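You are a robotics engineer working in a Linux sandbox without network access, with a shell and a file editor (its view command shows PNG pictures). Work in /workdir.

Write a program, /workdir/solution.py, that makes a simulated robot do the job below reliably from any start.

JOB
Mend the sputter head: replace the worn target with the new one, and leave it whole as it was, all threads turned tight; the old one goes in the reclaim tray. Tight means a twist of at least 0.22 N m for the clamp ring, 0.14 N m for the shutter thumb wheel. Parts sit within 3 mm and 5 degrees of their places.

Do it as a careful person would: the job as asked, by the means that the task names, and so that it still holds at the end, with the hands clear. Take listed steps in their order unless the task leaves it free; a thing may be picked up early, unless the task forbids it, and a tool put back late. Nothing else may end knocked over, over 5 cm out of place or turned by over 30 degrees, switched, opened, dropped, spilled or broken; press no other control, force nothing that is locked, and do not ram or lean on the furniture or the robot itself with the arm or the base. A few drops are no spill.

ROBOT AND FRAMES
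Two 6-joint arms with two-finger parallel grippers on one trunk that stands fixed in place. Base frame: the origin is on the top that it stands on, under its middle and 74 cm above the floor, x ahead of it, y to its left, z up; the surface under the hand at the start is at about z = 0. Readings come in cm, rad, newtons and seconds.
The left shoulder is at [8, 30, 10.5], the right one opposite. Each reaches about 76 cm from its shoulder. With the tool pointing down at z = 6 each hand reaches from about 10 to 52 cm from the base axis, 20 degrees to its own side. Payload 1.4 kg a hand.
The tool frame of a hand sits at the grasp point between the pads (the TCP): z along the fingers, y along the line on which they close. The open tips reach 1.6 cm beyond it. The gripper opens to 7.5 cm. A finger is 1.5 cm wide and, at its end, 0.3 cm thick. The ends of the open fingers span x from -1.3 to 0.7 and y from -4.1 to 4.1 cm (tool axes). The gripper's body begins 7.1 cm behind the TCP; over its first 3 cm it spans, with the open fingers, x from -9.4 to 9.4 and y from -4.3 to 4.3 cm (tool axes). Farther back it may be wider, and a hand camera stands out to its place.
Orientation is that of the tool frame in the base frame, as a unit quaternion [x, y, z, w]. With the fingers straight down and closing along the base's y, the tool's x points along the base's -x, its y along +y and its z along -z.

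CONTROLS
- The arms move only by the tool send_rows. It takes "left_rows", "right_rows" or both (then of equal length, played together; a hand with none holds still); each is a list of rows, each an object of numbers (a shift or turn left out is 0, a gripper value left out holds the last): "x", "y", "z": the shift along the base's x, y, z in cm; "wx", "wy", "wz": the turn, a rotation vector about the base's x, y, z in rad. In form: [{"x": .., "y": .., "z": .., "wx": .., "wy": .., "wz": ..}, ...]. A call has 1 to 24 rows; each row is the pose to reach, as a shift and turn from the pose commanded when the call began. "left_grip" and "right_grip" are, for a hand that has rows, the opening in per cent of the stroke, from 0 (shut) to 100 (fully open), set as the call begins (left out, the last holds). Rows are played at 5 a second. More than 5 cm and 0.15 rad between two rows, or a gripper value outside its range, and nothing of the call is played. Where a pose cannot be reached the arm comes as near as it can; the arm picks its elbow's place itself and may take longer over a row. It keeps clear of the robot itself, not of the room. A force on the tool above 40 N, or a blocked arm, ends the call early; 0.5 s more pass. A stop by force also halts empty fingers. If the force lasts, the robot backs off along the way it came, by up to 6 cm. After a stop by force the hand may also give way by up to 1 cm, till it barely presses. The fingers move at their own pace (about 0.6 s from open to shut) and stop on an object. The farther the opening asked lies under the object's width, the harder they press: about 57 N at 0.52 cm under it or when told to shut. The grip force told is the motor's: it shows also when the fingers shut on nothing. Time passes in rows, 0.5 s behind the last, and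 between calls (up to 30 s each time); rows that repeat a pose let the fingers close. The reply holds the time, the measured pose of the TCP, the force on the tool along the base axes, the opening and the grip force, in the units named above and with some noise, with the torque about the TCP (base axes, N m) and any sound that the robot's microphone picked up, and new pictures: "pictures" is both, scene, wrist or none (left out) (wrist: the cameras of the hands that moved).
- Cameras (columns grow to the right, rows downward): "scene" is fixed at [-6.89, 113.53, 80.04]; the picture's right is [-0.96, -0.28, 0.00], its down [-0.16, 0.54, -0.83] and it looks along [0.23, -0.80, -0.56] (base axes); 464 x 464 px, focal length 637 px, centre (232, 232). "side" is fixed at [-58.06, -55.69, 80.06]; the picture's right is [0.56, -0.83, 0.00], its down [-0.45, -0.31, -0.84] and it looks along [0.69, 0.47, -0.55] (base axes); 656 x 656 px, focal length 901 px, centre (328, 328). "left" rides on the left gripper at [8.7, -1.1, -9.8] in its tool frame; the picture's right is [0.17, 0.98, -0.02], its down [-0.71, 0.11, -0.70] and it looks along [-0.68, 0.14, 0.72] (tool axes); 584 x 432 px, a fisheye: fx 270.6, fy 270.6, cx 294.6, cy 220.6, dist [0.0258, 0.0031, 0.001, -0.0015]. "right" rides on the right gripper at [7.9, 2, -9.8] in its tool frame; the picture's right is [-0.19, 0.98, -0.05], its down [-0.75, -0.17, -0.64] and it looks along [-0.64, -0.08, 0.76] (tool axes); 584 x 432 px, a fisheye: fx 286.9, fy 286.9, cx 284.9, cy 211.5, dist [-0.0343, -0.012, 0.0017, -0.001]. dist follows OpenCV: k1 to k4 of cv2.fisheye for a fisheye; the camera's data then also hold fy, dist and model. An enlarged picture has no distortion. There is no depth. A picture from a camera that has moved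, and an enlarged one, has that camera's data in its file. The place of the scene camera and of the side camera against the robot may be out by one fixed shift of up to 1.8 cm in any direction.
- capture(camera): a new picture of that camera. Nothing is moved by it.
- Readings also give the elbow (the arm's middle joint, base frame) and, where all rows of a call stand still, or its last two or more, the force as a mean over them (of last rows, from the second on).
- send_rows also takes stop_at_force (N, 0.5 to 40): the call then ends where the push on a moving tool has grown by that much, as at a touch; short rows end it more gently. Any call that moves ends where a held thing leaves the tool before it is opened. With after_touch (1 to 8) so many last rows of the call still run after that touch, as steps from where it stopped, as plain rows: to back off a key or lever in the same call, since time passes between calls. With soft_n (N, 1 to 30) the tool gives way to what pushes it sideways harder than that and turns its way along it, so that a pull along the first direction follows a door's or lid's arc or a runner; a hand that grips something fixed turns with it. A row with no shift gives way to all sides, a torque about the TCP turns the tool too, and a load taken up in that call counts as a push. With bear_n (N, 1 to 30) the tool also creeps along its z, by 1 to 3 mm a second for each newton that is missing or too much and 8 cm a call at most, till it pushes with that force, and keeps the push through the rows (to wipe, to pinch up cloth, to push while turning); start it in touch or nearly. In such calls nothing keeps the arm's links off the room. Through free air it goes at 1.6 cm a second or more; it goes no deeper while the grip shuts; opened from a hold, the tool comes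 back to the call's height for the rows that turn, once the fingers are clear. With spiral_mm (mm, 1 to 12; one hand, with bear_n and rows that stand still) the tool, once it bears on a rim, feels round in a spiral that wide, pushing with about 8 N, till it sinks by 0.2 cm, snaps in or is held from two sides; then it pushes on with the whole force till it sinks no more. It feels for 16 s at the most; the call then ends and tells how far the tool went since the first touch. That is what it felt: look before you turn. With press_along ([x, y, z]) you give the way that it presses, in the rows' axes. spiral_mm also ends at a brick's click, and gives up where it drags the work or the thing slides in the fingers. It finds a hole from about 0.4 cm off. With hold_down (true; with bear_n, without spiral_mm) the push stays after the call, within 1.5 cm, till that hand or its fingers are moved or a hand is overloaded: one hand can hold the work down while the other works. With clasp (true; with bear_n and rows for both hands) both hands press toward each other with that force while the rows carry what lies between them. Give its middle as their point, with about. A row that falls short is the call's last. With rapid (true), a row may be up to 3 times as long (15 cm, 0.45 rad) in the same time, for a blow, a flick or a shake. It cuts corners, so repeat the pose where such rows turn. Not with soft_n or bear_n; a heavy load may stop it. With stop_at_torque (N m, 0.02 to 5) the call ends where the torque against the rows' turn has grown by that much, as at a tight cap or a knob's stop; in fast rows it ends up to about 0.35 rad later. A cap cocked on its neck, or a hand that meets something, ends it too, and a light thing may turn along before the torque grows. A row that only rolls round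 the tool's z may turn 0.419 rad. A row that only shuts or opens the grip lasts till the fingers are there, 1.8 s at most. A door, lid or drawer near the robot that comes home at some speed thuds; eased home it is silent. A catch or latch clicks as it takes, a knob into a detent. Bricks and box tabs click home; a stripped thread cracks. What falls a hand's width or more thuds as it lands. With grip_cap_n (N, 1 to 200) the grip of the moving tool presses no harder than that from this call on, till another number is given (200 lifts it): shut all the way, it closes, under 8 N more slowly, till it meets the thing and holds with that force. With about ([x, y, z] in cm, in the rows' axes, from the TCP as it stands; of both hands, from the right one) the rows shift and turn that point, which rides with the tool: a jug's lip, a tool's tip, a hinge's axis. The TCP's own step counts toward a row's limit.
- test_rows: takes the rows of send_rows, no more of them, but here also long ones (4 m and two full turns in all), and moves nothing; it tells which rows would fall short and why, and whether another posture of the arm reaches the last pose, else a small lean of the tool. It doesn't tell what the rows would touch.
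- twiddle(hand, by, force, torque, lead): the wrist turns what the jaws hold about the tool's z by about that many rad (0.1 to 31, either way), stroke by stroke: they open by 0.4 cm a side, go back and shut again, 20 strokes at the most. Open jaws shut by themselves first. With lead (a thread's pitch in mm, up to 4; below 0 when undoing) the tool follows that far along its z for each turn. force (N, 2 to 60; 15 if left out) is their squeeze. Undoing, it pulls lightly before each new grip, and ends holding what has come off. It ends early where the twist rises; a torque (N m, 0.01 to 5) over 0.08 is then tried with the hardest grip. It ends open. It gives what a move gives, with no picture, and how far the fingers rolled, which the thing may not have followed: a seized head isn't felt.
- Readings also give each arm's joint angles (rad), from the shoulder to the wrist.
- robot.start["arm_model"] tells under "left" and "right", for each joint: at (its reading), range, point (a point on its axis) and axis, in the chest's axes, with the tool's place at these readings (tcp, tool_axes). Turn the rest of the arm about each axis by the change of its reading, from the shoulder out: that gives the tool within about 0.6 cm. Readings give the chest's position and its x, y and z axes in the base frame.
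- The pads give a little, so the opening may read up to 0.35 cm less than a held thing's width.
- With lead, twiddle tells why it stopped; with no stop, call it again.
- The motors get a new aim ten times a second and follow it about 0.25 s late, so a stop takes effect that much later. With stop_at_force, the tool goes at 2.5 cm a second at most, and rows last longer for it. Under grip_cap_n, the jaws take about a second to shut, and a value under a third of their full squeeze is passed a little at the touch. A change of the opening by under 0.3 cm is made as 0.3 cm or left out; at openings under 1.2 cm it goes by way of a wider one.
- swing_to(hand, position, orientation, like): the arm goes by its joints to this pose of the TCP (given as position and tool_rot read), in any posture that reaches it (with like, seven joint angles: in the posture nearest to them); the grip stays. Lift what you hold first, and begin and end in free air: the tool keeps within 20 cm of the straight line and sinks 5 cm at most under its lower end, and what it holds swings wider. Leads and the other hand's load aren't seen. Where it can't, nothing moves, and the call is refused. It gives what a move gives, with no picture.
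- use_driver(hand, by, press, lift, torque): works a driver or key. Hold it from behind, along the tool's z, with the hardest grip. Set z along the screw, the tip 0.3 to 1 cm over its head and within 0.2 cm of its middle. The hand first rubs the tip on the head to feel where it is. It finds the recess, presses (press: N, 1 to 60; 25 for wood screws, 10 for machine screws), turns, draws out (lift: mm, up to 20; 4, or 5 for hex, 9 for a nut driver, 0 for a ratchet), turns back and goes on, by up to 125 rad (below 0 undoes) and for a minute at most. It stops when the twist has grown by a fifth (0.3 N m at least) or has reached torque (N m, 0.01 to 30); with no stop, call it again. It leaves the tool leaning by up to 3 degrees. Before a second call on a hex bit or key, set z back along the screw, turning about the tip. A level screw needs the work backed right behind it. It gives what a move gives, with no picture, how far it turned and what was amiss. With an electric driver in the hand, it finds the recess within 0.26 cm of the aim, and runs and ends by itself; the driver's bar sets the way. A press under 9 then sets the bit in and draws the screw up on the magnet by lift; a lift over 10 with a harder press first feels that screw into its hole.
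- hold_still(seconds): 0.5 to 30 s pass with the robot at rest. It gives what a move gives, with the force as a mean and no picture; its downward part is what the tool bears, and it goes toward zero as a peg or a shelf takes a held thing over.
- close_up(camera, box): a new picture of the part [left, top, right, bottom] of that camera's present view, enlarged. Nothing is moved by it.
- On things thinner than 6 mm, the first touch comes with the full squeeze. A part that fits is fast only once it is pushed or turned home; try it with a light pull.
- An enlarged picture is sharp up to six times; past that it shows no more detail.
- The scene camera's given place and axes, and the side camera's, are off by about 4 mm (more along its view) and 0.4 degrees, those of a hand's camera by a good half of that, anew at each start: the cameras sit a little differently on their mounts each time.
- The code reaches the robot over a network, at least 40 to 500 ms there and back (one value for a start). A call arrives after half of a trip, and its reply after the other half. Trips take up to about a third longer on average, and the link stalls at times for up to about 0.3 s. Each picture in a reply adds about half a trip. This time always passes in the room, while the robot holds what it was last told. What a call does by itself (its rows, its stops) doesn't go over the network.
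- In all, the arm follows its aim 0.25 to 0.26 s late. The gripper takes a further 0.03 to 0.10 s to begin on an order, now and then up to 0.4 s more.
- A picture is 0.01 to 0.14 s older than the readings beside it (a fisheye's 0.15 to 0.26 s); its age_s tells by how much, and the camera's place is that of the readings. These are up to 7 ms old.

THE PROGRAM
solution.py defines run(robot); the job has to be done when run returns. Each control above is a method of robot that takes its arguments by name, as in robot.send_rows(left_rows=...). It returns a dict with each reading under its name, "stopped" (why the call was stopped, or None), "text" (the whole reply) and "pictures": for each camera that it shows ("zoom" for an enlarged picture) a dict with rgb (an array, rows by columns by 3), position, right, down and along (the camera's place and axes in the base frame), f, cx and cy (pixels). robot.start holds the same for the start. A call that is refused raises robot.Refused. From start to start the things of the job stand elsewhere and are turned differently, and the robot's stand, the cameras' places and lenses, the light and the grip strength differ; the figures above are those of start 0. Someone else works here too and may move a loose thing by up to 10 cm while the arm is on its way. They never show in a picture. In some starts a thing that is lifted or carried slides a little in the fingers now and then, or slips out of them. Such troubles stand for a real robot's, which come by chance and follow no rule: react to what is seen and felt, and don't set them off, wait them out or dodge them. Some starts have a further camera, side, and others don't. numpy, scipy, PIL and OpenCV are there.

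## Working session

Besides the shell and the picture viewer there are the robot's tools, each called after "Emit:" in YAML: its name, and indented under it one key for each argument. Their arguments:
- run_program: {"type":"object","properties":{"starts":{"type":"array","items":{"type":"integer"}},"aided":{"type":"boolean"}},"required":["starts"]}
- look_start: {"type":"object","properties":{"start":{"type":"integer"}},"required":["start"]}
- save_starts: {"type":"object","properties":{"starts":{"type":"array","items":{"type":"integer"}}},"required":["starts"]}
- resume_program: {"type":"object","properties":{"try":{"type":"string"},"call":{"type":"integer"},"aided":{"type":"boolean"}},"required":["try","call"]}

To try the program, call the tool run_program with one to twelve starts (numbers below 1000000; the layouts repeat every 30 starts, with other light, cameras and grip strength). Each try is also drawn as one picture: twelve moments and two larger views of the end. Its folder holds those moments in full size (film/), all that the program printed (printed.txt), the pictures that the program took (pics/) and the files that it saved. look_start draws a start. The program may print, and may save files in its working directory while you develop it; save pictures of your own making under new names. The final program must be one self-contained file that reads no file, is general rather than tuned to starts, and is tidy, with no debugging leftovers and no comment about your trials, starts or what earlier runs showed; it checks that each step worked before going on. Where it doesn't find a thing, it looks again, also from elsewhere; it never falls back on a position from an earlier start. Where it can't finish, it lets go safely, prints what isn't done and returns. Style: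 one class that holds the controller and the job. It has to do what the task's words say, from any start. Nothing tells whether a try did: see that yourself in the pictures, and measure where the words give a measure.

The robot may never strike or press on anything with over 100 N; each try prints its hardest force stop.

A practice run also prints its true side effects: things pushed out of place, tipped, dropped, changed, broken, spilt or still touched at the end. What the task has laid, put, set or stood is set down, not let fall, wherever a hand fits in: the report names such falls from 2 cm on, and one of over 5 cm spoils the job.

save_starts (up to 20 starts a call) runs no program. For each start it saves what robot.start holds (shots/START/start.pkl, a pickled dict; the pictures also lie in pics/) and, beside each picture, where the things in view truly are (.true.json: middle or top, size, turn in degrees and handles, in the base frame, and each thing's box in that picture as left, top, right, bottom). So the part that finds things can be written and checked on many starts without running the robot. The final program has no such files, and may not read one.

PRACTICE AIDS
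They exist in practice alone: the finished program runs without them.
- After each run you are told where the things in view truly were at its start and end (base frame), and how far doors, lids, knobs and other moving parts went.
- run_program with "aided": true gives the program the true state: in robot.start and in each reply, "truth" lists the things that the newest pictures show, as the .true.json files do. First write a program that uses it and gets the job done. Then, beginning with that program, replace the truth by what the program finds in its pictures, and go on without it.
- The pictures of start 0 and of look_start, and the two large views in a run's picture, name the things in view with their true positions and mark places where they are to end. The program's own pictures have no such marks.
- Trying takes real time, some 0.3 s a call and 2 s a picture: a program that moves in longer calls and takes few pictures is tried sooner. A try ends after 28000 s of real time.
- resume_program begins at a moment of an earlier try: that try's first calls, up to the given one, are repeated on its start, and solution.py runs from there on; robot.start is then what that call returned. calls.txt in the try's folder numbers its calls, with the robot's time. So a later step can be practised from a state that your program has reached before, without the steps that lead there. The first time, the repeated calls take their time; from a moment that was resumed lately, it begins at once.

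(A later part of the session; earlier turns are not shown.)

```bash
cd /workdir && wc -l src/*.py dev/wrap.py && cat src/00_head.py src/10_model.py src/20_class.py
```

```text
   95 src/00_head.py
   77 src/10_model.py
  147 src/20_class.py
  263 src/30_vision.py
   92 src/40_measure.py
  156 src/45_plan.py
  124 src/50_motion.py
  297 src/60_steps.py
  193 src/70_find.py
   79 src/80_job.py
  113 dev/wrap.py
 1636 total
"""Replace the worn target of the sputter head and build the head up again.

Lengths are in cm and poses are 4 x 4 matrices in the base frame. The arms' readings are
some degrees off, so the hand cameras keep measuring the head's outline and a Kalman filter
learns the joints' offsets, the cameras' mounts and the head's place and size from that.
"""
from types import SimpleNamespace as Record

import cv2
import numpy as np
from scipy.spatial import ConvexHull
from scipy.spatial.transform import Rotation


def rot(vector):
    return Rotation.from_rotvec(vector).as_matrix()


def frame(place=(0, 0, 0), turn=(0, 0, 0)):
    """A pose from a place and a rotation vector or matrix."""
    pose = np.eye(4)
    pose[:3, :3] = turn if np.ndim(turn) == 2 else rot(turn)
    pose[:3, 3] = place
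    return pose


def apply(pose, points):
    return np.asarray(points, float) @ pose[:3, :3].T + pose[:3, 3]


def nudged(pose, step):
    """The pose shifted by step[:3] and turned about its own origin by step[3:]."""
    return frame(pose[:3, 3] + step[:3], rot(step[3:]) @ pose[:3, :3])


def between(start, end):
    """The step that nudges start to end."""
    turn = Rotation.from_matrix(end[:3, :3] @ start[:3, :3].T).as_rotvec()
    return np.r_[end[:3, 3] - start[:3, 3], turn]


def raised(pose, height):
    return frame((0, 0, height)) @ pose


def swung(pose, point, turn):
    """The pose turned about a point by a rotation vector."""
    return frame(point, turn) @ frame(-np.asarray(point, float)) @ pose


def heading(pose):
    return np.arctan2(pose[1, 0], pose[0, 0])


def tilt(pose):
    return np.arccos(np.clip(pose[2, 2], -1, 1))


def levelled(pose):
    """The pose stood upright, unless it clearly slants."""
    return pose if tilt(pose) > 0.1 else frame(pose[:3, 3], (0, 0, heading(pose)))


def wrapped(angle):
    return (angle + np.pi) % (2 * np.pi) - np.pi


def smeared(chart, spread):
    return cv2.GaussianBlur(np.float32(chart), (0, 0), spread / MAP_CELL)


def widened(chart, reach):
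    cells = 2 * int(reach / MAP_CELL) + 1
    return cv2.dilate(np.float32(chart), cv2.getStructuringElement(cv2.MORPH_ELLIPSE, (cells, cells)))


def depth_in(region):
    """How far each cell of the map lies inside a region."""
    return cv2.distanceTransform(np.uint8(region), cv2.DIST_L2, 5) * MAP_CELL


def tube(radius, low, high, edges="", bore=0.0, x=0.0, y=0.0):
    """An upright ring. Edges that show: t top, b bottom, s sides, i the bore's top."""
    return Record(kind="tube", x=x, y=y, radius=radius, bore=bore, low=low, high=high, edges=edges)


def block(length, width, low, high, edges="", x=0.0):
    """A box along x. Edges that show: t and b lengthwise, e across the top, s upright."""
    return Record(kind="block", x=x, y=0.0, length=length, width=width, low=low, high=high,
                  edges=edges)


inv = np.linalg.inv
norm = np.linalg.norm

# The head and its parts, for a flange 15 cm across. The post stands on the head's x axis.
POST_X = 6.125
POST_TOP = 12.49
BODY = [
    tube(7.476, 0, 1.135, "ts"), tube(7.33, 1.135, 1.25),
    *[tube(0.41, 1.25, 1.52, "tb", x=6.74 * np.cos(a), y=6.74 * np.sin(a))
      for a in np.radians([60, 120, 180])],
    tube(0.64, 1.25, 8.52, "ts", x=POST_X), block(0.76, 0.76, 8.52, 9.8, "s", x=POST_X),
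    tube(0.31, 9.8, 12.3, "s", x=POST_X), tube(0.197, 12.3, POST_TOP, "t", x=POST_X),
    tube(2.492, 1.25, 2.0, "ts"), tube(1.854, 2.065, 4.69, "bs"),
    tube(1.825, 4.69, 5.05, "tsi", 1.714),
]
# Each part: its solids from its own foot up; the (x, z) of that foot on the head; the width that
# the fingers meet; and, above its foot, where the fingertips end and where it comes clear.
PARTS = {
    "thumb wheel": Record(
        shape=[tube(0.9, 0, 0.46, "", 0.33), tube(1.383, 0.46, 1.32, "tbs", 0.33),
               tube(1.27, 1.32, 1.39, "i", 0.33)],
        seat=(POST_X, 10.99), width=2.7, tips=0.3, clear=1.5),
    "friction collar": Record(
        shape=[tube(1.185, 0, 0.9, "tbs", 0.36)],
        seat=(POST_X, 10.07), width=2.3, tips=0.15, clear=2.42),
    "shutter": Record(
        shape=[tube(1.033, 0, 1.54, "tbs", 0.45), block(2.7, 1.375, 0, 0.26, "tb", x=-2.38),
               tube(2.565, 0, 0.265, "tb", x=-POST_X)],
        seat=(POST_X, 8.525), width=2.03, tips=0.55, clear=3.97),
    "shield": Record(
        shape=[tube(2.813, 0, 5.65, "tbs", 1.49), tube(2.37, 5.725, 6.56, "tsi", 1.49)],
        seat=(0, 1.39), width=5.6, tips=3.9, clear=4.9),
    "clamp ring": Record(
        shape=[tube(2.312, 0, 1.93, "bs", 1.9), tube(2.205, 1.74, 2.045, "ti", 1.418)],
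        seat=(0, 4.227), width=4.55, tips=0.6, clear=1.75),
    "worn target": Record(
        shape=[tube(1.625, 0.04, 1.23, "tbs"), tube(1.175, 1.23, 1.28, "t"),
               tube(0.59, 1.23, 1.28, "t")],
        seat=(0, 4.7), width=3.22, tips=0.72, clear=0.37),
    "new target": Record(
        shape=[tube(1.625, 0.04, 1.23, "tbs"), tube(1.5, 1.23, 1.28)],
        seat=(0, 4.7), width=3.22, tips=0.72, clear=0.37),
}
SHUTTER_DROOP = 0.0275
TRAY_FLOOR = 0.4
CARRY_GRIP = 30
ATTEMPTS = 6
# Each thread: its turns; the grip (N) to run it; and the torque reading (N m) at which it is
# tight, which lies above the twist asked for by as much as the joints' friction can add.
THREADS = {"clamp ring": Record(turns=2.0, grip=18, tight=0.42),
           "thumb wheel": Record(turns=3.0, grip=28, tight=0.40)}
PITCH, THREAD_DEPTH = 0.1, 0.4

# The arms: sizes of the links and the joints' ranges, counted from the square posture.
HANDS = ("left", "right")
SHOULDER = {"left": np.array([6.0, 30.0, 10.5]), "right": np.array([6.0, -30.0, 10.5])}
SHOULDER_OUT, UPPER_ARM, FOREARM, WRIST_DROP = 2.0, 26.4, (24.5, 6.0), 7.4
WRIST_IN_TOOL = np.array([-4.4, 0.0, -16.63])
JOINT_LOW = np.array([-2.5, -1.5, -1.15, -3.0, -1.4, -2.02])
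JOINT_HIGH = np.array([2.5, 2.0, 1.4, -0.05, 1.4, 2.02])
DOWN = np.diag([-1.0, 1.0, -1.0])
OPEN = 7.5
TIP = 1.6
# Cuts through a finger: tool z, rear and front x, inner and outer face from the pad.
FINGER = [(TIP, -0.6, 0.45, 0.0, 0.25), (-1.2, -2.9, 0.65, 0.05, 0.65), (-6.3, -8.5, 1.0, 0.3, 2.5)]

# How far the hand may lean outward, the best first; and (roll, distance) to look at a place from.
LEANS = (0.2, 0.3, 0.1, 0.45, 0.0, -0.15, -0.3, 0.6, -0.45)
LOOKOUTS = ((0, 5), (1.3, 0), (-1.3, 0))
# The scores from which on a fitted outline is likely or sure to be the thing.
LIKELY, SURE = 0.4, 0.55

# The map of the table: the size of a cell, each cell's place, and how high small things lie.
MAP_CELL = 0.4
MAP = np.stack(np.mgrid[-6:72:MAP_CELL, -70:70:MAP_CELL, :1], -1)[:, :, 0]
CLUTTER_HEIGHT = 4.5
# Colours: weights on the logarithms of red, green and blue, and the least sum.
TINTS = {"blue": ((-1, 0, 1), 0.55), "red": ((1, -1.9, 0.9), 0.2), "gold": ((0, 1, -1), 0.22)}


class SputterHeadJob:
    """Controls both arms and does the repair. A step that can't be done raises RuntimeError."""

    def __init__(self, robot):
        self.robot = robot
        self.reply = robot.start
        self.arms = {}
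        for index, hand in enumerate(HANDS):
            read = self.read_pose(hand)
            camera = self.view_of(robot.start["pictures"][hand]).pose
            self.arms[hand] = Record(
                read=read, aim=read, mount=inv(read) @ camera, slack=0.0, held=None, hold=None,
                gap=robot.start[hand + "_finger_gap"], first=5 + 18 * index, looks=0, felt=False)
        # Head (x, y, z, yaw, size), then for each arm: joint offsets, camera mount, local drift.
        self.drift = np.array([0.06] * 3 + [0.0025] * 3)
        arm = np.r_[0.04, 0.012, 0.012, 0.02, 0.06, 0.05, [0.25] * 3, [0.003] * 3, self.drift]
        self.state = np.r_[0, 0, 0, 0, 1.0, np.zeros(36)]
        self.doubt = np.diag(np.r_[1.5, 1.5, 0.7, 0.1, 0.04, arm, arm] ** 2)
        self.mounted = ["worn target", "clamp ring", "shield", "shutter", "friction collar",
                        "thumb wheel"]
        self.lying = {}
        self.hand = None
        self.tray = np.eye(4)
        self.views = []
        self.free = self.bulk = self.skyline = np.zeros(MAP.shape[:2], np.float32)

    @staticmethod
    def require(condition, trouble):
        if not condition:
            raise RuntimeError(trouble)

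    # ---------------------------------------------------------------- kinematics

    @staticmethod
    def forward(hand, joints):
        pose = frame(SHOULDER[hand], (0, 0, joints[0]))
        pose = pose @ frame((SHOULDER_OUT, 0, 0), (0, joints[1], 0))
        pose = pose @ frame((0, 0, UPPER_ARM), (0, joints[2], 0))
        pose = pose @ frame((FOREARM[0], 0, FOREARM[1]), (0, joints[3], 0))
        pose = pose @ frame((0, 0, -WRIST_DROP), (joints[4], 0, 0))
        return pose @ frame(turn=rot((0, 0, joints[5])) @ DOWN) @ frame(-WRIST_IN_TOOL)

    @staticmethod
    def inverse(hand, pose):
        wrist = apply(pose, WRIST_IN_TOOL) - SHOULDER[hand]
        base = np.arctan2(wrist[1], wrist[0])
        hand_turn = Rotation.from_matrix(rot((0, 0, -base)) @ pose[:3, :3] @ DOWN)
        pitch, side, roll = hand_turn.as_euler("YXZ")
        out = norm(wrist[:2]) + WRIST_DROP * np.sin(pitch) - SHOULDER_OUT
        up = wrist[2] + WRIST_DROP * np.cos(pitch)
        fore = norm(FOREARM)
        cosine = (out ** 2 + up ** 2 - UPPER_ARM ** 2 - fore ** 2) / (2 * UPPER_ARM * fore)
        bend = np.arccos(np.clip(cosine, -1, 1))
        shoulder = np.arctan2(out, up) - np.arctan2(fore * np.sin(bend),
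                                                    UPPER_ARM + fore * np.cos(bend))
        elbow = bend - np.arctan2(*FOREARM)
        return np.array([base, shoulder, elbow, pitch - shoulder - elbow, side, roll])

    def offsets(self, hand, state=None):
        """What the joints truly stand at beyond their readings."""
        arm = self.arms[hand]
        state = self.state if state is None else state
        return state[arm.first:arm.first + 6] + [arm.slack, 0, 0, 0, 0, 0]

    def tool(self, hand, state=None, read=None):
        """Where the tool truly is, at the present reading or at another."""
        arm = self.arms[hand]
        state = self.state if state is None else state
        read = arm.read if read is None else read
        pose = self.forward(hand, self.inverse(hand, read) + self.offsets(hand, state))
        return nudged(pose, state[arm.first + 12:arm.first + 18])

    def camera(self, hand, state=None, read=None):
        """Where the hand's camera truly is."""
        arm = self.arms[hand]
        state = self.state if state is None else state
        mount = nudged(arm.mount, state[arm.first + 6:arm.first + 12])
        return self.tool(hand, state, read) @ mount

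    def joints_for(self, hand, pose):
        """The joint readings at which the tool truly has this pose."""
        first = self.arms[hand].first
        drift = self.state[first + 12:first + 18]
        return self.inverse(hand, nudged(pose, -drift)) - self.offsets(hand)

    def reading_for(self, hand, pose):
        return self.forward(hand, self.joints_for(hand, pose))

    def reserve(self, hand, pose):
        """How far the joint nearest to its end is from it; below zero the pose is out of reach."""
        joints = self.joints_for(hand, pose)
        return min((joints - JOINT_LOW).min(), (JOINT_HIGH - joints).min())

    def eased(self, hand, pose):
        """The pose, leaning outward as much as the wrist needs to get there."""
        out = pose[:2, 3] - SHOULDER[hand][:2]
        axis = np.array([out[1], -out[0], 0]) / norm(out)
        for _ in range(60):
            joints = self.joints_for(hand, pose)
            excess = max(joints[3] - JOINT_HIGH[3], JOINT_LOW[2] - joints[2])
            if excess <= 0:
                break
            pose = swung(pose, pose[:3, 3], axis * np.clip(0.6 * excess, 0.002, 0.03))
        return pose

    @staticmethod
    def hand_pose(tips, yaw, lean):
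        """The tool pose with the fingertips at tips and the camera on the side of yaw."""
        turn = rot((0, 0, yaw + np.pi)) @ rot((0, -lean, 0)) @ DOWN
        return frame(tips, turn) @ frame((0, 0, -TIP))

    # ---------------------------------------------------------------- the head

    def head(self, state=None):
        state = self.state if state is None else state
        return frame(state[:3], (0, 0, state[3]))

    @property
    def size(self):
        return self.state[4]

    def seat(self, name):
        """The pose of a part in its place on the head."""
        x, z = PARTS[name].seat
        return self.head() @ frame((x * self.size, 0, z * self.size))

    def head_shape(self):
        """The solids of the head with the parts that are on it now."""
        shape = list(BODY)
        for name in self.mounted:
            x, z = PARTS[name].seat
            for solid in PARTS[name].shape:
                lift = z + (SHUTTER_DROOP * solid.x if name == "shutter" else 0)
                shape.append(Record(**{**vars(solid), "x": solid.x + x, "low": solid.low + lift,
                                       "high": solid.high + lift}))
        return shape

    @staticmethod
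    def finger_shape(gap):
        shape = []
        for side in (-1, 1):
            cuts = [[(x, side * (gap / 2 + face), z) for x in (rear, front) for face in faces]
                    for z, rear, front, *faces in FINGER]
            shape += [Record(kind="hull", planes=ConvexHull(low + high).equations)
                      for low, high in zip(cuts, cuts[1:])]
        return shape
```

```bash
cd /workdir && cat src/30_vision.py src/40_measure.py
```

```text
    # ---------------------------------------------------------------- pictures

    @staticmethod
    def view_of(picture):
        axes = np.array([picture["right"], picture["down"], picture["along"]], float).T
        return Record(
            pose=frame(picture["position"], Rotation.from_matrix(axes).as_matrix()),
            f=picture["f"], centre=np.array([picture["cx"], picture["cy"]]) - 0.5,
            dist=picture.get("dist") if picture.get("model") == "fisheye" else None,
            image=cv2.GaussianBlur(np.asarray(picture["rgb"], np.float32), (0, 0), 0.7),
            covers=[], fields={})

    @staticmethod
    def bent(view, angle):
        """The fisheye's stretch at this angle from its axis."""
        return np.polyval(np.r_[view.dist[::-1], 1], np.minimum(angle ** 2, 2.5))

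    def project(self, view, points):
        local = (np.asarray(points, float) - view.pose[:3, 3]) @ view.pose[:3, :3]
        if view.dist is None:
            return view.centre + view.f * local[..., :2] / np.maximum(local[..., 2:], 1e-3)
        off = norm(local[..., :2], axis=-1, keepdims=True) + 1e-9
        angle = np.arctan2(off, local[..., 2:])
        return view.centre + view.f * local[..., :2] / off * angle * self.bent(view, angle)

    def on_level(self, view, pixels, height):
        """Where the rays through these pixels meet a level plane."""
        flat = (np.asarray(pixels, float) - view.centre) / view.f
        off = norm(flat, axis=-1, keepdims=True) + 1e-9
        angle = np.arctan(off)
        if view.dist is not None:
            for _ in range(8):
                angle = off / self.bent(view, angle)
        rays = np.concatenate([flat / off * np.sin(angle), np.cos(angle)], -1) @ view.pose[:3, :3].T
        eye = view.pose[:3, 3]
        return eye + rays * (height - eye[2]) / np.minimum(rays[..., 2:], -1e-3)

    @staticmethod
    def inside(view, pixels, margin=3):
        rows, columns = view.image.shape[:2]
        return ((pixels > margin) & (pixels < np.array([columns, rows]) - 1 - margin)).all(-1)

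    @staticmethod
    def sample(image, pixels):
        grid = np.asarray(pixels, np.float32).reshape(-1, pixels.shape[-2], 2)
        values = cv2.remap(image, grid, None, cv2.INTER_LINEAR, borderMode=cv2.BORDER_REPLICATE)
        return values.reshape(pixels.shape[:-1] + image.shape[2:])

    def lens(self, camera):
        """The camera's plain view as it stands now, without a new picture."""
        view = self.view_of(self.robot.start["pictures"][camera])
        if camera in HANDS:
            view.pose = self.camera(camera)
        return view

    def picture(self, camera, points=None):
        """A new picture, enlarged to these points if there are any in view."""
        box = None if points is None else self.box_round(self.lens(camera), points)
        if box is None:
            view = self.view_of(self.robot.capture(camera=camera)["pictures"][camera])
        else:
            view = self.view_of(self.robot.close_up(camera=camera, box=box)["pictures"]["zoom"])
        if camera in HANDS:
            self.take_reading(camera, view.pose @ inv(self.arms[camera].mount))
            self.settle_view(camera, view)
        return view

    def box_round(self, view, points):
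        """The smallest box whose straightened enlargement still shows the points."""
        rows, columns = view.image.shape[:2]
        pixels = self.project(view, points)
        if not self.inside(view, pixels).any():
            return None
        pixels = np.clip(pixels, 0, [columns - 1, rows - 1])
        low, high = pixels.min(0), pixels.max(0)
        if view.dist is not None:
            inset = (high - low) * min(0.07, 0.06 * (max(high - low) / view.f) ** 2)
            low, high = low + inset, high - inset
        return None if min(high - low) < 12 else [int(round(v)) for v in np.r_[low, high]]

    def settle_view(self, hand, view):
        view.hand, view.read, view.pose = hand, self.arms[hand].read, self.camera(hand)
        view.covers = [(self.finger_shape(self.arms[hand].gap), self.tool(hand), 1.0)]

    # ---------------------------------------------------------------- fitting outlines

    @staticmethod
    def outline(shape, eye):
        """Points on a shape's edges as seen from eye, and the edges' directions there."""
        points, ways = [], []

        def ring(solid, radius, z):
            angles = np.linspace(0, 2 * np.pi, int(44 * np.sqrt(radius)), endpoint=False)
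            cos, sin = np.cos(angles), np.sin(angles)
            points.append(np.c_[solid.x + radius * cos, solid.y + radius * sin, z + 0 * cos])
            ways.append(np.c_[-sin, cos, 0 * cos])

        def line(start, end):
            way = np.subtract(end, start)
            count = max(2, int(norm(way) / 0.2))
            points.append(start + np.outer((np.arange(count) + 0.5) / count, way))
            ways.append(np.tile(way / norm(way), (count, 1)))

        for solid in shape:
            levels = [z for z, mark in ((solid.high, "t"), (solid.low, "b")) if mark in solid.edges]
            corners = []
            if solid.kind == "tube":
                for z in levels:
                    ring(solid, solid.radius, z)
                if "i" in solid.edges:
                    ring(solid, solid.bore, solid.high)
                dx, dy = eye[0] - solid.x, eye[1] - solid.y
                if np.hypot(dx, dy) > 1.05 * solid.radius:
                    half = np.arccos(solid.radius / np.hypot(dx, dy))
                    corners = [(solid.x + solid.radius * np.cos(a), solid.y + solid.radius * np.sin(a))
                               for a in np.arctan2(dy, dx) + np.array([-half, half])]
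            else:
                xs = (solid.x - solid.length / 2, solid.x + solid.length / 2)
                ys = (-solid.width / 2, solid.width / 2)
                corners = [(x, y) for x in xs for y in ys]
                for y, z in [(y, z) for y in ys for z in levels]:
                    line((xs[0], y, z), (xs[1], y, z))
                for x in xs if "e" in solid.edges else ():
                    line((x, ys[0], solid.high), (x, ys[1], solid.high))
            for x, y in corners if "s" in solid.edges else ():
                line((x, y, solid.low), (x, y, solid.high))
        return np.concatenate(points), np.concatenate(ways)

    @staticmethod
    def hidden(shape, points, eye, grow):
        """Which points lie behind the shape, grown by so much, as seen from eye."""
        ray = eye - points
        ray = np.where(np.abs(ray) < 1e-9, 1e-9, ray)
        behind = np.zeros(len(points), bool)
        for solid in shape:
            if solid.kind == "hull":
                slope = ray @ solid.planes[:, :3].T + 1e-12
                cut = (grow - points @ solid.planes[:, :3].T - solid.planes[:, 3]) / slope
                behind |= np.where(slope < 0, cut, 0).max(1) < np.where(slope > 0, cut, 1).min(1)
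                continue
            half = (solid.length / 2, solid.width / 2) if solid.kind == "block" else (1e3, 1e3)
            low = np.array([solid.x - half[0], -half[1], solid.low]) - grow
            high = np.array([solid.x + half[0], half[1], solid.high]) + grow
            cuts = np.array([low - points, high - points]) / ray
            enter, leave = np.maximum(cuts.min(0).max(1), 0), np.minimum(cuts.max(0).min(1), 1)
            crossing = enter < leave
            if solid.kind == "tube":
                off, run = points[:, :2] - (solid.x, solid.y), ray[:, :2]
                nearest = np.clip(-(off * run).sum(1) / (run * run).sum(1), enter, leave)
                near, first, last = [norm(off + run * t[:, None], axis=1)
                                     for t in (nearest, enter, leave)]
                crossing &= (near < solid.radius + grow) & (np.maximum(first, last) > solid.bore - grow)
            behind |= crossing
        return behind

    def in_sight(self, view, shape, pose, size, points):
        """Which of these points of a shape the view shows."""
        eye = view.pose[:3, 3]
        seen = ~self.hidden(shape, points, apply(inv(pose), eye) / size, -0.012)
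        world = apply(pose, points * size)
        for cover, place, scale in view.covers:
            back = inv(place)
            seen &= ~self.hidden(cover, apply(back, world) / scale, apply(back, eye) / scale, 0.06)
        return seen & self.inside(view, self.project(view, world))

    def edges(self, view, shape, pose, size):
        points, ways = self.outline(shape, apply(inv(pose), view.pose[:3, 3]) / size)
        seen = self.in_sight(view, shape, pose, size, points)
        return points[seen] * size, ways[seen]

    def across(self, view, pose, points, ways):
        """Edge points in the picture, the edges' normals, and how a nudge moves them along those."""
        world = apply(pose, points)
        pixels = self.project(view, world)
        along = self.project(view, apply(pose, points + 0.01 * ways)) - pixels
        normals = along[:, ::-1] * (1, -1) / (norm(along, axis=1, keepdims=True) + 1e-12)
        slope = np.stack([((self.project(view, world + 1e-3 * axis) - pixels) * normals).sum(1)
                          for axis in np.eye(3)], 1) * 1e3
        return pixels, normals, np.c_[slope, np.cross(world - pose[:3, 3], slope)]

    def nearest_edges(self, view, pixels, normals, reach):
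        """How far along each normal the picture has an edge, and how much it counts (0 to 1)."""
        steps = np.arange(-int(2 * reach) - 2, int(2 * reach) + 3.0)
        lines = pixels[:, None] + normals[:, None] * steps[:, None]
        along = normals[:, None, ::-1] * (1, -1)
        profile = sum(self.sample(view.image, lines + along * off) for off in (-1.5, 0, 1.5)) / 3
        change = norm(np.diff(profile, axis=1), axis=2)
        before, here, after = change[:, :-2], change[:, 1:-1], change[:, 2:]
        peak = 0.5 * (after - before) / np.maximum(2 * here - before - after, 1e-6)
        where = steps[1:-2] + 0.5 + np.clip(peak, -0.5, 0.5)
        strength = here ** 2 / (here ** 2 + 25) * (here / (here + 15) + 0.5) / 1.5
        weight = (here >= before) * (here > after) * strength * np.exp(-0.5 * (where / reach) ** 2)
        best = np.arange(len(pixels)), weight.argmax(1)
        return where[best], weight[best]

    def refine(self, view, shape, size, pose, guess, trust):
        """Draw a shape onto the edges near it. Gives its pose and how good that is."""
        for turn, reach in enumerate((4, 3, 2, 1.5, 1.2, 1.2, 1.2)):
            if turn % 3 == 0:
                points, ways = self.edges(view, shape, pose, size)
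            if len(points) < 12:
                return Record(pose=pose, score=0.0, count=0, certainty=np.zeros((6, 6)))
            pixels, normals, slope = self.across(view, pose, points, ways)
            off, weight = self.nearest_edges(view, pixels, normals, reach)
            step, pull = np.zeros(6), trust @ between(pose, guess)
            for _ in range(3):
                share = weight / (1 + ((off - slope @ step) / (0.6 * reach)) ** 2) / reach ** 2
                certainty = slope.T @ (slope * share[:, None])
                step = np.linalg.solve(certainty + trust, slope.T @ (share * off) + pull)
            pose = nudged(pose, step)
        return Record(pose=pose, score=weight.mean(), count=len(points), certainty=certainty)

    @staticmethod
    def edge_field(view, blur):
        """The picture's edge directions as doubled angles, smeared over so many pixels."""
        if blur not in view.fields:
            image = cv2.GaussianBlur(view.image, (0, 0), 0.8)
            dx, dy = cv2.Sobel(image, -1, 1, 0) / 8, cv2.Sobel(image, -1, 0, 1) / 8
            field = np.dstack([(dx * dx - dy * dy).sum(2), 2 * (dx * dy).sum(2)])
            field /= (dx * dx + dy * dy).sum(2, keepdims=True) + 30
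            view.fields[blur] = cv2.GaussianBlur(field, (0, 0), blur)
        return view.fields[blur]

    def fit(self, view, shape, guess, doubt, size=None):
        """Find a shape near a guess; doubt is the covariance of the nudge, or its six spreads."""
        size = size or self.size
        doubt = np.diag(np.square(doubt)) if np.ndim(doubt) == 1 else doubt
        trust, root = inv(doubt), np.linalg.cholesky(doubt)
        chance = np.random.default_rng(0)
        points, ways = self.edges(view, shape, guess, size)
        if len(points) < 12:
            return Record(pose=guess, score=0.0, count=0, certainty=np.zeros((6, 6)))
        some = chance.permutation(len(points))[:160]
        _, normals, slope = self.across(view, guess, points[some], ways[some])
        metric = root.T @ slope.T @ slope @ root / len(some)
        wanted = np.c_[normals[:, 0] ** 2 - normals[:, 1] ** 2, 2 * normals.prod(1)]
        spokes = points[some] @ guess[:3, :3].T

        def best_of(tries, blur, count):
            steps = tries @ root.T
            world = spokes @ rot(steps[:, 3:]).transpose(0, 2, 1) + guess[:3, 3] + steps[:, None, :3]
            found = self.sample(self.edge_field(view, blur), self.project(view, world))
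            merit = (found * wanted).sum(2).mean(1) * np.exp(-0.01 * (tries ** 2).sum(1))
            kept = []
            while len(kept) < count and merit.max() > -np.inf:
                kept.append(tries[merit.argmax()])
                apart = tries - kept[-1]
                merit[((apart @ metric) * apart).sum(1) < (1.5 * blur) ** 2] = -np.inf
            return np.array(kept)

        tries = np.r_[np.zeros((1, 6)), 1.2 * chance.normal(size=(1500, 6))]
        for blur in (16, 8, 4, 2):
            if blur == 2 or np.sqrt(np.trace(metric)) > 2 * blur:
                seeds = best_of(tries, blur, 20)
                scatter = np.linalg.cholesky(inv(4 * metric / blur ** 2 + 3 * np.eye(6)))
                young = np.repeat(seeds, 40, 0)
                tries = np.r_[seeds, young + chance.normal(size=young.shape) @ scatter.T]
        fits = [self.refine(view, shape, size, nudged(guess, root @ seed), guess, trust)
                for seed in np.r_[np.zeros((1, 6)), best_of(tries, 2, 6)]]
        steps = [between(guess, fit.pose) for fit in fits]
        merits = [fit.score * np.exp(-0.005 * step @ trust @ step) for fit, step in zip(fits, steps)]
        return fits[int(np.argmax(merits))]

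    # ---------------------------------------------------------------- measuring

    def hull_points(self, shape, pose, margin):
        """Points round a shape, to frame it in a picture."""
        angles = np.linspace(0, 2 * np.pi, 16, endpoint=False)
        rings = [np.c_[solid.x + (solid.radius + margin) * np.cos(angles),
                       solid.y + (solid.radius + margin) * np.sin(angles), z + 0 * angles]
                 for solid in shape if solid.kind == "tube" for z in (solid.low, solid.high)]
        return apply(pose, np.concatenate(rings) * self.size)

    def slopes(self, hand, misfit, state):
        """A misfit at this state, and how it changes with the head's and this arm's unknowns."""
        value = misfit(state)
        slope = np.zeros((len(value), len(state)))
        first = self.arms[hand].first
        for index in [*range(5), *range(first, first + 18)]:
            slope[:, index] = (misfit(state + 1e-5 * np.eye(len(state))[index]) - value) / 1e-5
        return value, slope

    def learn(self, hand, misfit, noise):
        """The filter's update: move the unknowns so that the misfit goes toward zero."""
        state = self.state
        for _ in range(3):
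            value, slope = self.slopes(hand, misfit, state)
            gain = self.doubt @ slope.T @ inv(slope @ self.doubt @ slope.T + noise)
            state = self.state - gain @ (value + slope @ (self.state - state))
        keep = np.eye(len(state)) - gain @ slope
        self.state, self.doubt = state, keep @ self.doubt @ keep.T + gain @ noise @ gain.T

    def look_at_head(self, hand):
        """Measure the hand against the head, which may have been shifted. Tells if it was seen."""
        arm, shape = self.arms[hand], self.head_shape()
        view = self.picture(hand, self.hull_points(BODY, self.head(), 0.8 if arm.looks else 3.5))
        view.covers += self.parts_about()
        seen, eye, size = self.head(), view.pose, self.size

        def misfit(state):
            relative = inv(self.camera(hand, state)) @ self.head(state)
            relative[:3, 3] *= size / state[4]
            return between(seen, eye @ relative)

        slope = self.slopes(hand, misfit, self.state)[1]
        shifted = np.diag(np.r_[1, 1, 0, 0.04, np.zeros(len(self.state) - 4)])
        least = np.diag(np.square([0.15] * 3 + [0.012] * 3))
        fit = self.fit(view, shape, seen, slope @ self.doubt @ slope.T + least)
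        if fit.score < 0.48:
            wider = self.fit(view, shape, seen, slope @ (self.doubt + shifted) @ slope.T + least)
            fit = wider if wider.score > fit.score + 0.02 else fit
        if fit.score < 0.33:
            return False
        floor = np.diag(np.square([0.01, 0.01, 0.02, 0.001, 0.001, 0.001]))
        noise = 2 * inv(fit.certainty + 0.01 * np.eye(6)) + floor
        step, seen = between(seen, fit.pose), fit.pose
        surprise = step @ inv(slope @ self.doubt @ slope.T + noise) @ step
        self.doubt += shifted * (0.2 if surprise > 25 else 0.0003)
        self.learn(hand, misfit, noise)
        arm.looks += 1
        return True

    def watch_head(self, hand):
        self.require(self.look_at_head(hand), "the head isn't where it was")

    def load(self, hand):
        """The pose of the part in the hand."""
        return self.tool(hand) @ self.arms[hand].hold

    def parts_about(self, but=None):
        """The parts on the table and in the hands, as things that may hide others."""
        held = {arm.held: self.load(hand) for hand, arm in self.arms.items() if arm.held}
        return [(PARTS[name].shape, pose, self.size)
                for name, pose in {**self.lying, **held}.items() if name != but]

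    def look_at_part(self, hand, name, guess, doubt, margin=1.0):
        """Measure a part near a guess. Gives its pose, or None if it isn't there."""
        shape = PARTS[name].shape
        view = self.picture(hand, self.hull_points(shape, guess, margin))
        view.covers += self.parts_about(but=name) + [(BODY, self.head(), self.size)]
        fit = self.fit(view, shape, guess, doubt)
        return fit.pose if fit.score > 0.36 else None

    def look_at_load(self, hand):
        """Measure how the part sits in the fingers."""
        arm = self.arms[hand]
        axes = np.kron(np.eye(2), self.tool(hand)[:3, :3])
        for spread in (1, 3):
            doubt = np.diag(np.square(spread * np.array([0.2, 0.06, 0.2, 0.015, 0.07, 0.04])))
            pose = self.look_at_part(hand, arm.held, self.load(hand), axes @ doubt @ axes.T,
                                     0.4 + 0.5 * spread)
            if pose is not None:
                arm.hold = inv(self.tool(hand)) @ pose
                break
```

```bash
cd /workdir && cat src/45_plan.py src/50_motion.py
```

```text
    # ---------------------------------------------------------------- planning

    def hand_points(self, hand, gap):
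        """Points on the fingers, the gripper's body and the camera, in the tool frame."""
        cuts, points = np.array(FINGER), []
        for z in np.linspace(TIP, cuts[-1, 0], 11):
            rear, front, inner, outer = [np.interp(-z, -cuts[:, 0], side) for side in cuts.T[1:]]
            points += [(x, side * (gap / 2 + face), z) for side in (-1, 1)
                       for x in np.linspace(rear, front, int((front - rear) / 0.7) + 2)
                       for face in (inner, (inner + outer) / 2, outer)]
        points += [(x, y, -7.1) for x in np.linspace(-9.6, 1.8, 15)
                   for y in np.linspace(-1, 1, 15) * max(4.3, gap / 2 + 2.3)]
        lens = self.arms[hand].mount[:3, 3]
        points += [(x, lens[1] + y, lens[2] - 0.4) for x in np.arange(0, lens[0], 0.7)
                   for y in (-0.5, 0.5)]
        points += [lens + (x, y, z) for x in (-1, 0, 1, 2.7) for y in (-1.4, 0, 1.4)
                   for z in (-2, 0.9)]
        return np.array(points)

    @staticmethod
    def base_of(hand):
        """Upright cylinders (x, y, radius, top) that the arm keeps its own hand out of."""
        x, y, _ = SHOULDER[hand]
        return np.array([(x, y, 6.25, 11.6), (x, y, 4.6, 17.2), (x, y - 6.7, 4.3, 5.8),
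                         (x, y + 6.7, 4.3, 5.8)])

    def obstacles(self, hand, but=None):
        """Upright cylinders round what is known, but those on one axis."""
        found = [(0, 0, 6.5, 10), (-1, 0, 4, 60)]
        for other, (x, y, _) in SHOULDER.items():
            found += list(self.base_of(other) - (0, 0, 1.3, 1.5))
            if other != hand:
                found += [(x, y, 7, 45), (*self.rest_pose(other)[:2, 3], 12, 45)]
        things = [(PARTS[name].shape, pose) for name, pose in self.lying.items()]
        for shape, pose in things + [(self.head_shape(), self.head())]:
            for solid in shape:
                if solid.kind == "tube":
                    x, y, top = apply(pose, np.array([solid.x, solid.y, solid.high]) * self.size)
                    found.append((x, y, max(0.55, solid.radius * self.size), top))
        found = np.array(found, float)
        return found if but is None else found[norm(found[:, :2] - but[:2], axis=1) > 0.9]

    @staticmethod
    def clearance(points, obstacles):
        aside = np.hypot(points[:, :1] - obstacles[:, 0], points[:, 1:2] - obstacles[:, 1])
        return np.maximum(aside - obstacles[:, 2], points[:, 2:] - obstacles[:, 3]).min()

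    def inroad(self, points):
        """How far these points reach into the space that is kept clear for wide things."""
        low = points[:, 2] - self.state[2] < self.on_map(self.skyline, points)
        return (self.on_map(self.bulk, points) * low).max()

    def base_room(self, hand, pose, points):
        """How far the hand stays from its own base by the arm's readings."""
        return self.clearance(apply(self.reading_for(hand, pose), points), self.base_of(hand))

    def judge(self, hand, place, gap, rise):
        """A function that rates a tool pose for work at a place, with room to rise from it.

        Below zero the pose won't do; one is the best."""
        points, obstacles = self.hand_points(hand, gap), self.obstacles(hand, but=place)
        floor = min(self.state[2], place[2]) - 0.25

        def merit(pose):
            reach = min(self.reserve(hand, raised(pose, height)) for height in (0, rise))
            if reach < 0:
                return reach
            world = apply(pose, points)
            room = min(self.clearance(world, obstacles), 5 * (world[:, 2].min() - floor),
                       self.base_room(hand, pose, points) - 0.6)
            return min(reach / 0.2, room / 0.8, 1 / (1 + 0.3 * self.inroad(world)))

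        return merit

    def best_of(self, hand, poses, merit):
        """The pose that is safest and least twisted, and its merit."""
        merits = np.array([merit(pose) for pose in poses])
        strain = np.array([0.06 * abs(self.inverse(hand, pose)[5]) + 0.5 * abs(pose[2, 0] + 0.2)
                           for pose in poses])
        best = np.argmax(merits - strain + (merits > 0))
        return poses[best], merits[best]

    def opening(self, name):
        """How wide the fingers open round a part."""
        return min(OPEN, PARTS[name].width * self.size + 1.1)

    def grip_pose(self, name, pose, yaw, lean):
        return pose @ self.hand_pose((0, 0, PARTS[name].tips * self.size), yaw, lean)

    def plan_grip(self, hand, name, source, goal):
        """A grip on the part at source with which it can also be brought to goal, and its merit."""
        rise = max(PARTS[name].clear * self.size + 0.5, 2.5)
        yaws = np.linspace(0, 2 * np.pi, 36, endpoint=False)
        here = self.judge(hand, source[:3, 3], self.opening(name), rise)
        there = self.judge(hand, goal[:3, 3], self.opening(name), rise)
        plans = []
        for lean in LEANS:
            poses = [self.grip_pose(name, source, yaw, lean) for yaw in yaws]
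            if name == "shutter":
                carry = goal @ inv(source)
                plans.append(self.best_of(hand, poses, lambda p: min(here(p), there(carry @ p))))
            else:
                pose, merit = self.best_of(hand, poses, here)
                ends = [there(self.grip_pose(name, goal, yaw, lean)) for yaw in yaws]
                plans.append((pose, min(merit, max(ends))))
            if plans[-1][1] > 0.6:
                break
        return max(plans, key=lambda plan: plan[1])

    def plan_turn(self, hand, place, rise):
        """The place for the held part, turned about its axis as suits the hand if it is round."""
        arm = self.arms[hand]
        turns = [0] if arm.held == "shutter" else np.linspace(0, 2 * np.pi, 72, endpoint=False)
        poses = [place @ frame(turn=(0, 0, turn)) @ inv(arm.hold) for turn in turns]
        pose, merit = self.best_of(hand, poses,
                                   self.judge(hand, place[:3, 3], self.opening(arm.held), rise))
        self.require(merit > -0.1, f"the {arm.held} can't be brought to its place in this grip")
        return pose @ arm.hold

    def plan_strokes(self, hand, name):
        """The longest turn that the hand can make round a threaded part: lean and end yaws."""
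        place = self.seat(name)[:3, 3]
        merit = self.judge(hand, place, self.opening(name), 1.4)
        yaws = np.arctan2(*(SHOULDER[hand] - place)[1::-1]) + np.arange(-1.8, 1.81, 0.06)
        plans = [Record(lean=0.0, low=0.0, high=0.0)]
        for lean in LEANS[:4]:
            good = [merit(self.grip_pose(name, frame(place), yaw, lean)) > 0.12 for yaw in yaws]
            ends = np.flatnonzero(np.diff(np.r_[0, good, 0])).reshape(-1, 2)
            plans += [Record(lean=lean, low=yaws[first], high=yaws[last - 1]) for first, last in ends]
        return max(plans, key=lambda plan: plan.high - plan.low - abs(plan.lean - 0.2))

    def on_map(self, chart, points):
        return self.sample(chart, (points - MAP[0, 0])[:, 1::-1] / MAP_CELL)

    def plan_parking(self, hand):
        """A place for the held part on a free, handy patch of the table."""
        arm = self.arms[hand]
        outline = self.hull_points(PARTS[arm.held].shape, np.eye(4), 0)
        spots = np.mgrid[8:46:2.0, -56:57:2.0, :1].reshape(3, -1).T + (0, 0, self.state[2])
        out = norm(spots[:, :2] - SHOULDER[hand][:2], axis=1)
        room = self.on_map(self.free, spots)
        cost = (np.maximum(abs(out - 25), 4) + 0.4 * norm(spots - self.state[:3], axis=1)
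                - np.minimum(room, 7))
        obstacles = self.obstacles(hand) + (0, 0, 0, 100)
        for margin in (3.5, 2.0):
            for spot in spots[np.argsort(cost)][room[np.argsort(cost)] > margin + 1]:
                ahead = np.arctan2(*(SHOULDER[hand] - spot)[1::-1]) - heading(inv(arm.hold))
                for roll in (0, 0.6, -0.6, 1.2, -1.2):
                    place = frame(spot, (0, 0, ahead + roll))
                    foot = apply(place, outline)
                    if min(*self.on_map(self.free, foot), self.clearance(foot, obstacles)) > margin:
                        pose = place @ inv(arm.hold)
                        if self.judge(hand, spot, self.opening(arm.held), 4)(raised(pose, 0.3)) > 0.9:
                            return place
        raise RuntimeError(f"there is no free place for the {arm.held}")

    # ---------------------------------------------------------------- moving

    def read_pose(self, hand):
        turn = Rotation.from_quat(self.reply[hand + "_tool_rot"]).as_matrix()
        return frame(self.reply[hand + "_position"], turn)

    def take_reading(self, hand, read):
        """Follow a new reading: the base joint's slack trails it, and the local drift fades."""
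        arm = self.arms[hand]
        change = self.inverse(hand, read) - self.inverse(hand, arm.read)
        arm.read = read
        arm.slack = np.clip(arm.slack - change[0], -0.0022, 0.0022)
        kept = np.exp(-0.02 - np.sqrt(norm(change)))
        drift = np.arange(arm.first + 12, arm.first + 18)
        self.state[drift] *= kept
        self.doubt[drift] *= kept
        self.doubt[:, drift] *= kept
        self.doubt[drift, drift] += (1 - kept ** 2) * self.drift ** 2

    @staticmethod
    def line(start, end, pace, turn=0.12):
        """Poses from start to end in steps of at most pace cm and turn rad."""
        step = between(start, end)
        count = int(max(1, np.ceil(norm(step[:3]) / pace), np.ceil(norm(step[3:]) / turn)))
        return [nudged(start, step * (i + 1) / count) for i in range(count)]

    def play(self, hand, poses, gap=None, **options):
        """Lead the tool through these true poses, a row each. Tells whether all were played."""
        arm = self.arms[hand]
        aims = [arm.aim]
        for pose in poses:
            aims += self.line(aims[-1], self.reading_for(hand, pose), 4.5,
                              0.42 if options.get("rapid") else 0.145)
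        aims = aims[1:]
        if gap is not None:
            options[hand + "_grip"] = float(np.clip(100 * gap / OPEN, 0, 100))
        while aims:
            steps = [between(arm.aim, aim) for aim in aims[:24]]
            count = next((i for i, step in enumerate(steps) if norm(step[3:]) > 2.9), len(steps))
            options[hand + "_rows"] = [dict(zip(("x", "y", "z", "wx", "wy", "wz"), map(float, step)))
                                       for step in steps[:count]]
            self.reply = self.robot.send_rows(**options)
            self.take_reading(hand, self.read_pose(hand))
            arm.gap = self.reply[hand + "_finger_gap"]
            stop = self.reply["stopped"]
            if "out of reach" in self.reply["text"]:
                stop = f"the {hand} arm fell short"
            arm.aim, aims = (arm.read, []) if stop else (aims[count - 1], aims[count:])
            self.require(not stop or "torque" in stop, stop)
            self.require(not arm.held or self.grips(hand, arm.held), f"the {arm.held} slipped out")
        return not stop

    def aimed(self, hand):
        """The true pose that the hand was last sent to."""
        return self.tool(hand, read=self.arms[hand].aim)

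    def move(self, hand, pose, pace=1.0, **options):
        """Go straight to a pose, at pace cm a row."""
        way = self.line(self.aimed(hand), self.eased(hand, pose), pace)
        self.play(hand, [self.eased(hand, step) for step in way], **options)

    def settle(self, hand, pose, within=0.05, tries=5):
        """Bring the tool to a pose near by, making up for what its soft joints fall short."""
        for _ in range(tries):
            error = between(self.tool(hand), pose)
            if norm(error * (1, 1, 0.5, 2, 2, 2)) < within:
                break
            self.play(hand, self.line(self.aimed(hand), nudged(self.aimed(hand), error), 0.5))

    def set_fingers(self, hand, gap, force=200):
        """Open the fingers to gap, or shut them (gap 0) with this force, and wait for them."""
        self.play(hand, [self.aimed(hand)] * (5 if gap == 0 else 3), gap, grip_cap_n=force)

    def sweep(self, hand, start, end):
        """Poses along the line between two, kept off the arm's own base and within its roll."""
        base = SHOULDER[hand]
        ends = []
        for pose in (start, end):
            out = pose[:3, 3] - base
            turn = rot((0, 0, -np.arctan2(out[1], out[0]))) @ pose[:3, :3] @ DOWN
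            ends.append(np.r_[out, Rotation.from_matrix(turn).as_euler("YXZ"), min(18, norm(out[:2]))])
        change = ends[1] - ends[0]
        poses = []
        for point in np.linspace(*ends, int(max(norm(change[:3]) / 2.5, norm(change[3:6]) / 0.13)) + 2):
            point[:2] *= max(1, point[6] / norm(point[:2]))
            turn = Rotation.from_euler("YXZ", point[3:6]).as_matrix() @ DOWN
            poses.append(frame(base + point[:3], rot((0, 0, np.arctan2(point[1], point[0]))) @ turn))
        return poses

    def travel(self, hand, goal, gap=None):
        """Go up, across above whatever is in the way, and down to a pose."""
        arm, start = self.arms[hand], self.aimed(hand)
        points = self.hand_points(hand, max(arm.gap, gap or 0))
        if arm.held:
            points = np.r_[points, self.hull_points(PARTS[arm.held].shape, arm.hold, 0),
                           self.hull_points(PARTS[arm.held].shape, arm.hold, -1)]
        obstacles = np.r_[self.obstacles(hand), [(0, 0, 1e3, self.state[2] + CLUTTER_HEIGHT)]]
        ceiling = self.state[2] + POST_TOP * self.size + 1.2
        room = min(1.3, *[self.base_room(hand, pose, points) - 0.1 for pose in (start, goal)])
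        inroad = max(self.inroad(apply(pose, points)) for pose in (start, goal)) + 1

        def passable(pose):
            world = apply(pose, points)
            return world[:, 2].min() > ceiling or (
                self.clearance(world, obstacles) > 1.2 and self.inroad(world) < inroad
                and self.base_room(hand, pose, points) > room)

        for level in np.arange(min(start[2, 3], goal[2, 3]), 30):
            ends = [raised(pose, max(level - pose[2, 3], 0)) for pose in (start, goal)]
            across = [self.eased(hand, pose) for pose in self.sweep(hand, *ends)]
            if all(map(passable, across)):
                break
        way = self.line(start, ends[0], 1.5) + across + self.line(ends[1], goal, 1.5)
        self.play(hand, [self.eased(hand, pose) for pose in way], gap)

    def high_pose(self, hand, bearing, distance, roll=0.0, height=18.5):
        """A pose above all things, at a bearing and distance from the shoulder."""
        tips = SHOULDER[hand][:2] + distance * np.array([np.cos(bearing), np.sin(bearing)])
        return self.hand_pose((*tips, height), bearing + np.pi + roll, 0.2)

    def rest_pose(self, hand):
        """Where a hand waits, out of the other one's way."""
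        return self.high_pose(hand, 0.35 * np.sign(SHOULDER[hand][1]), 19)
```

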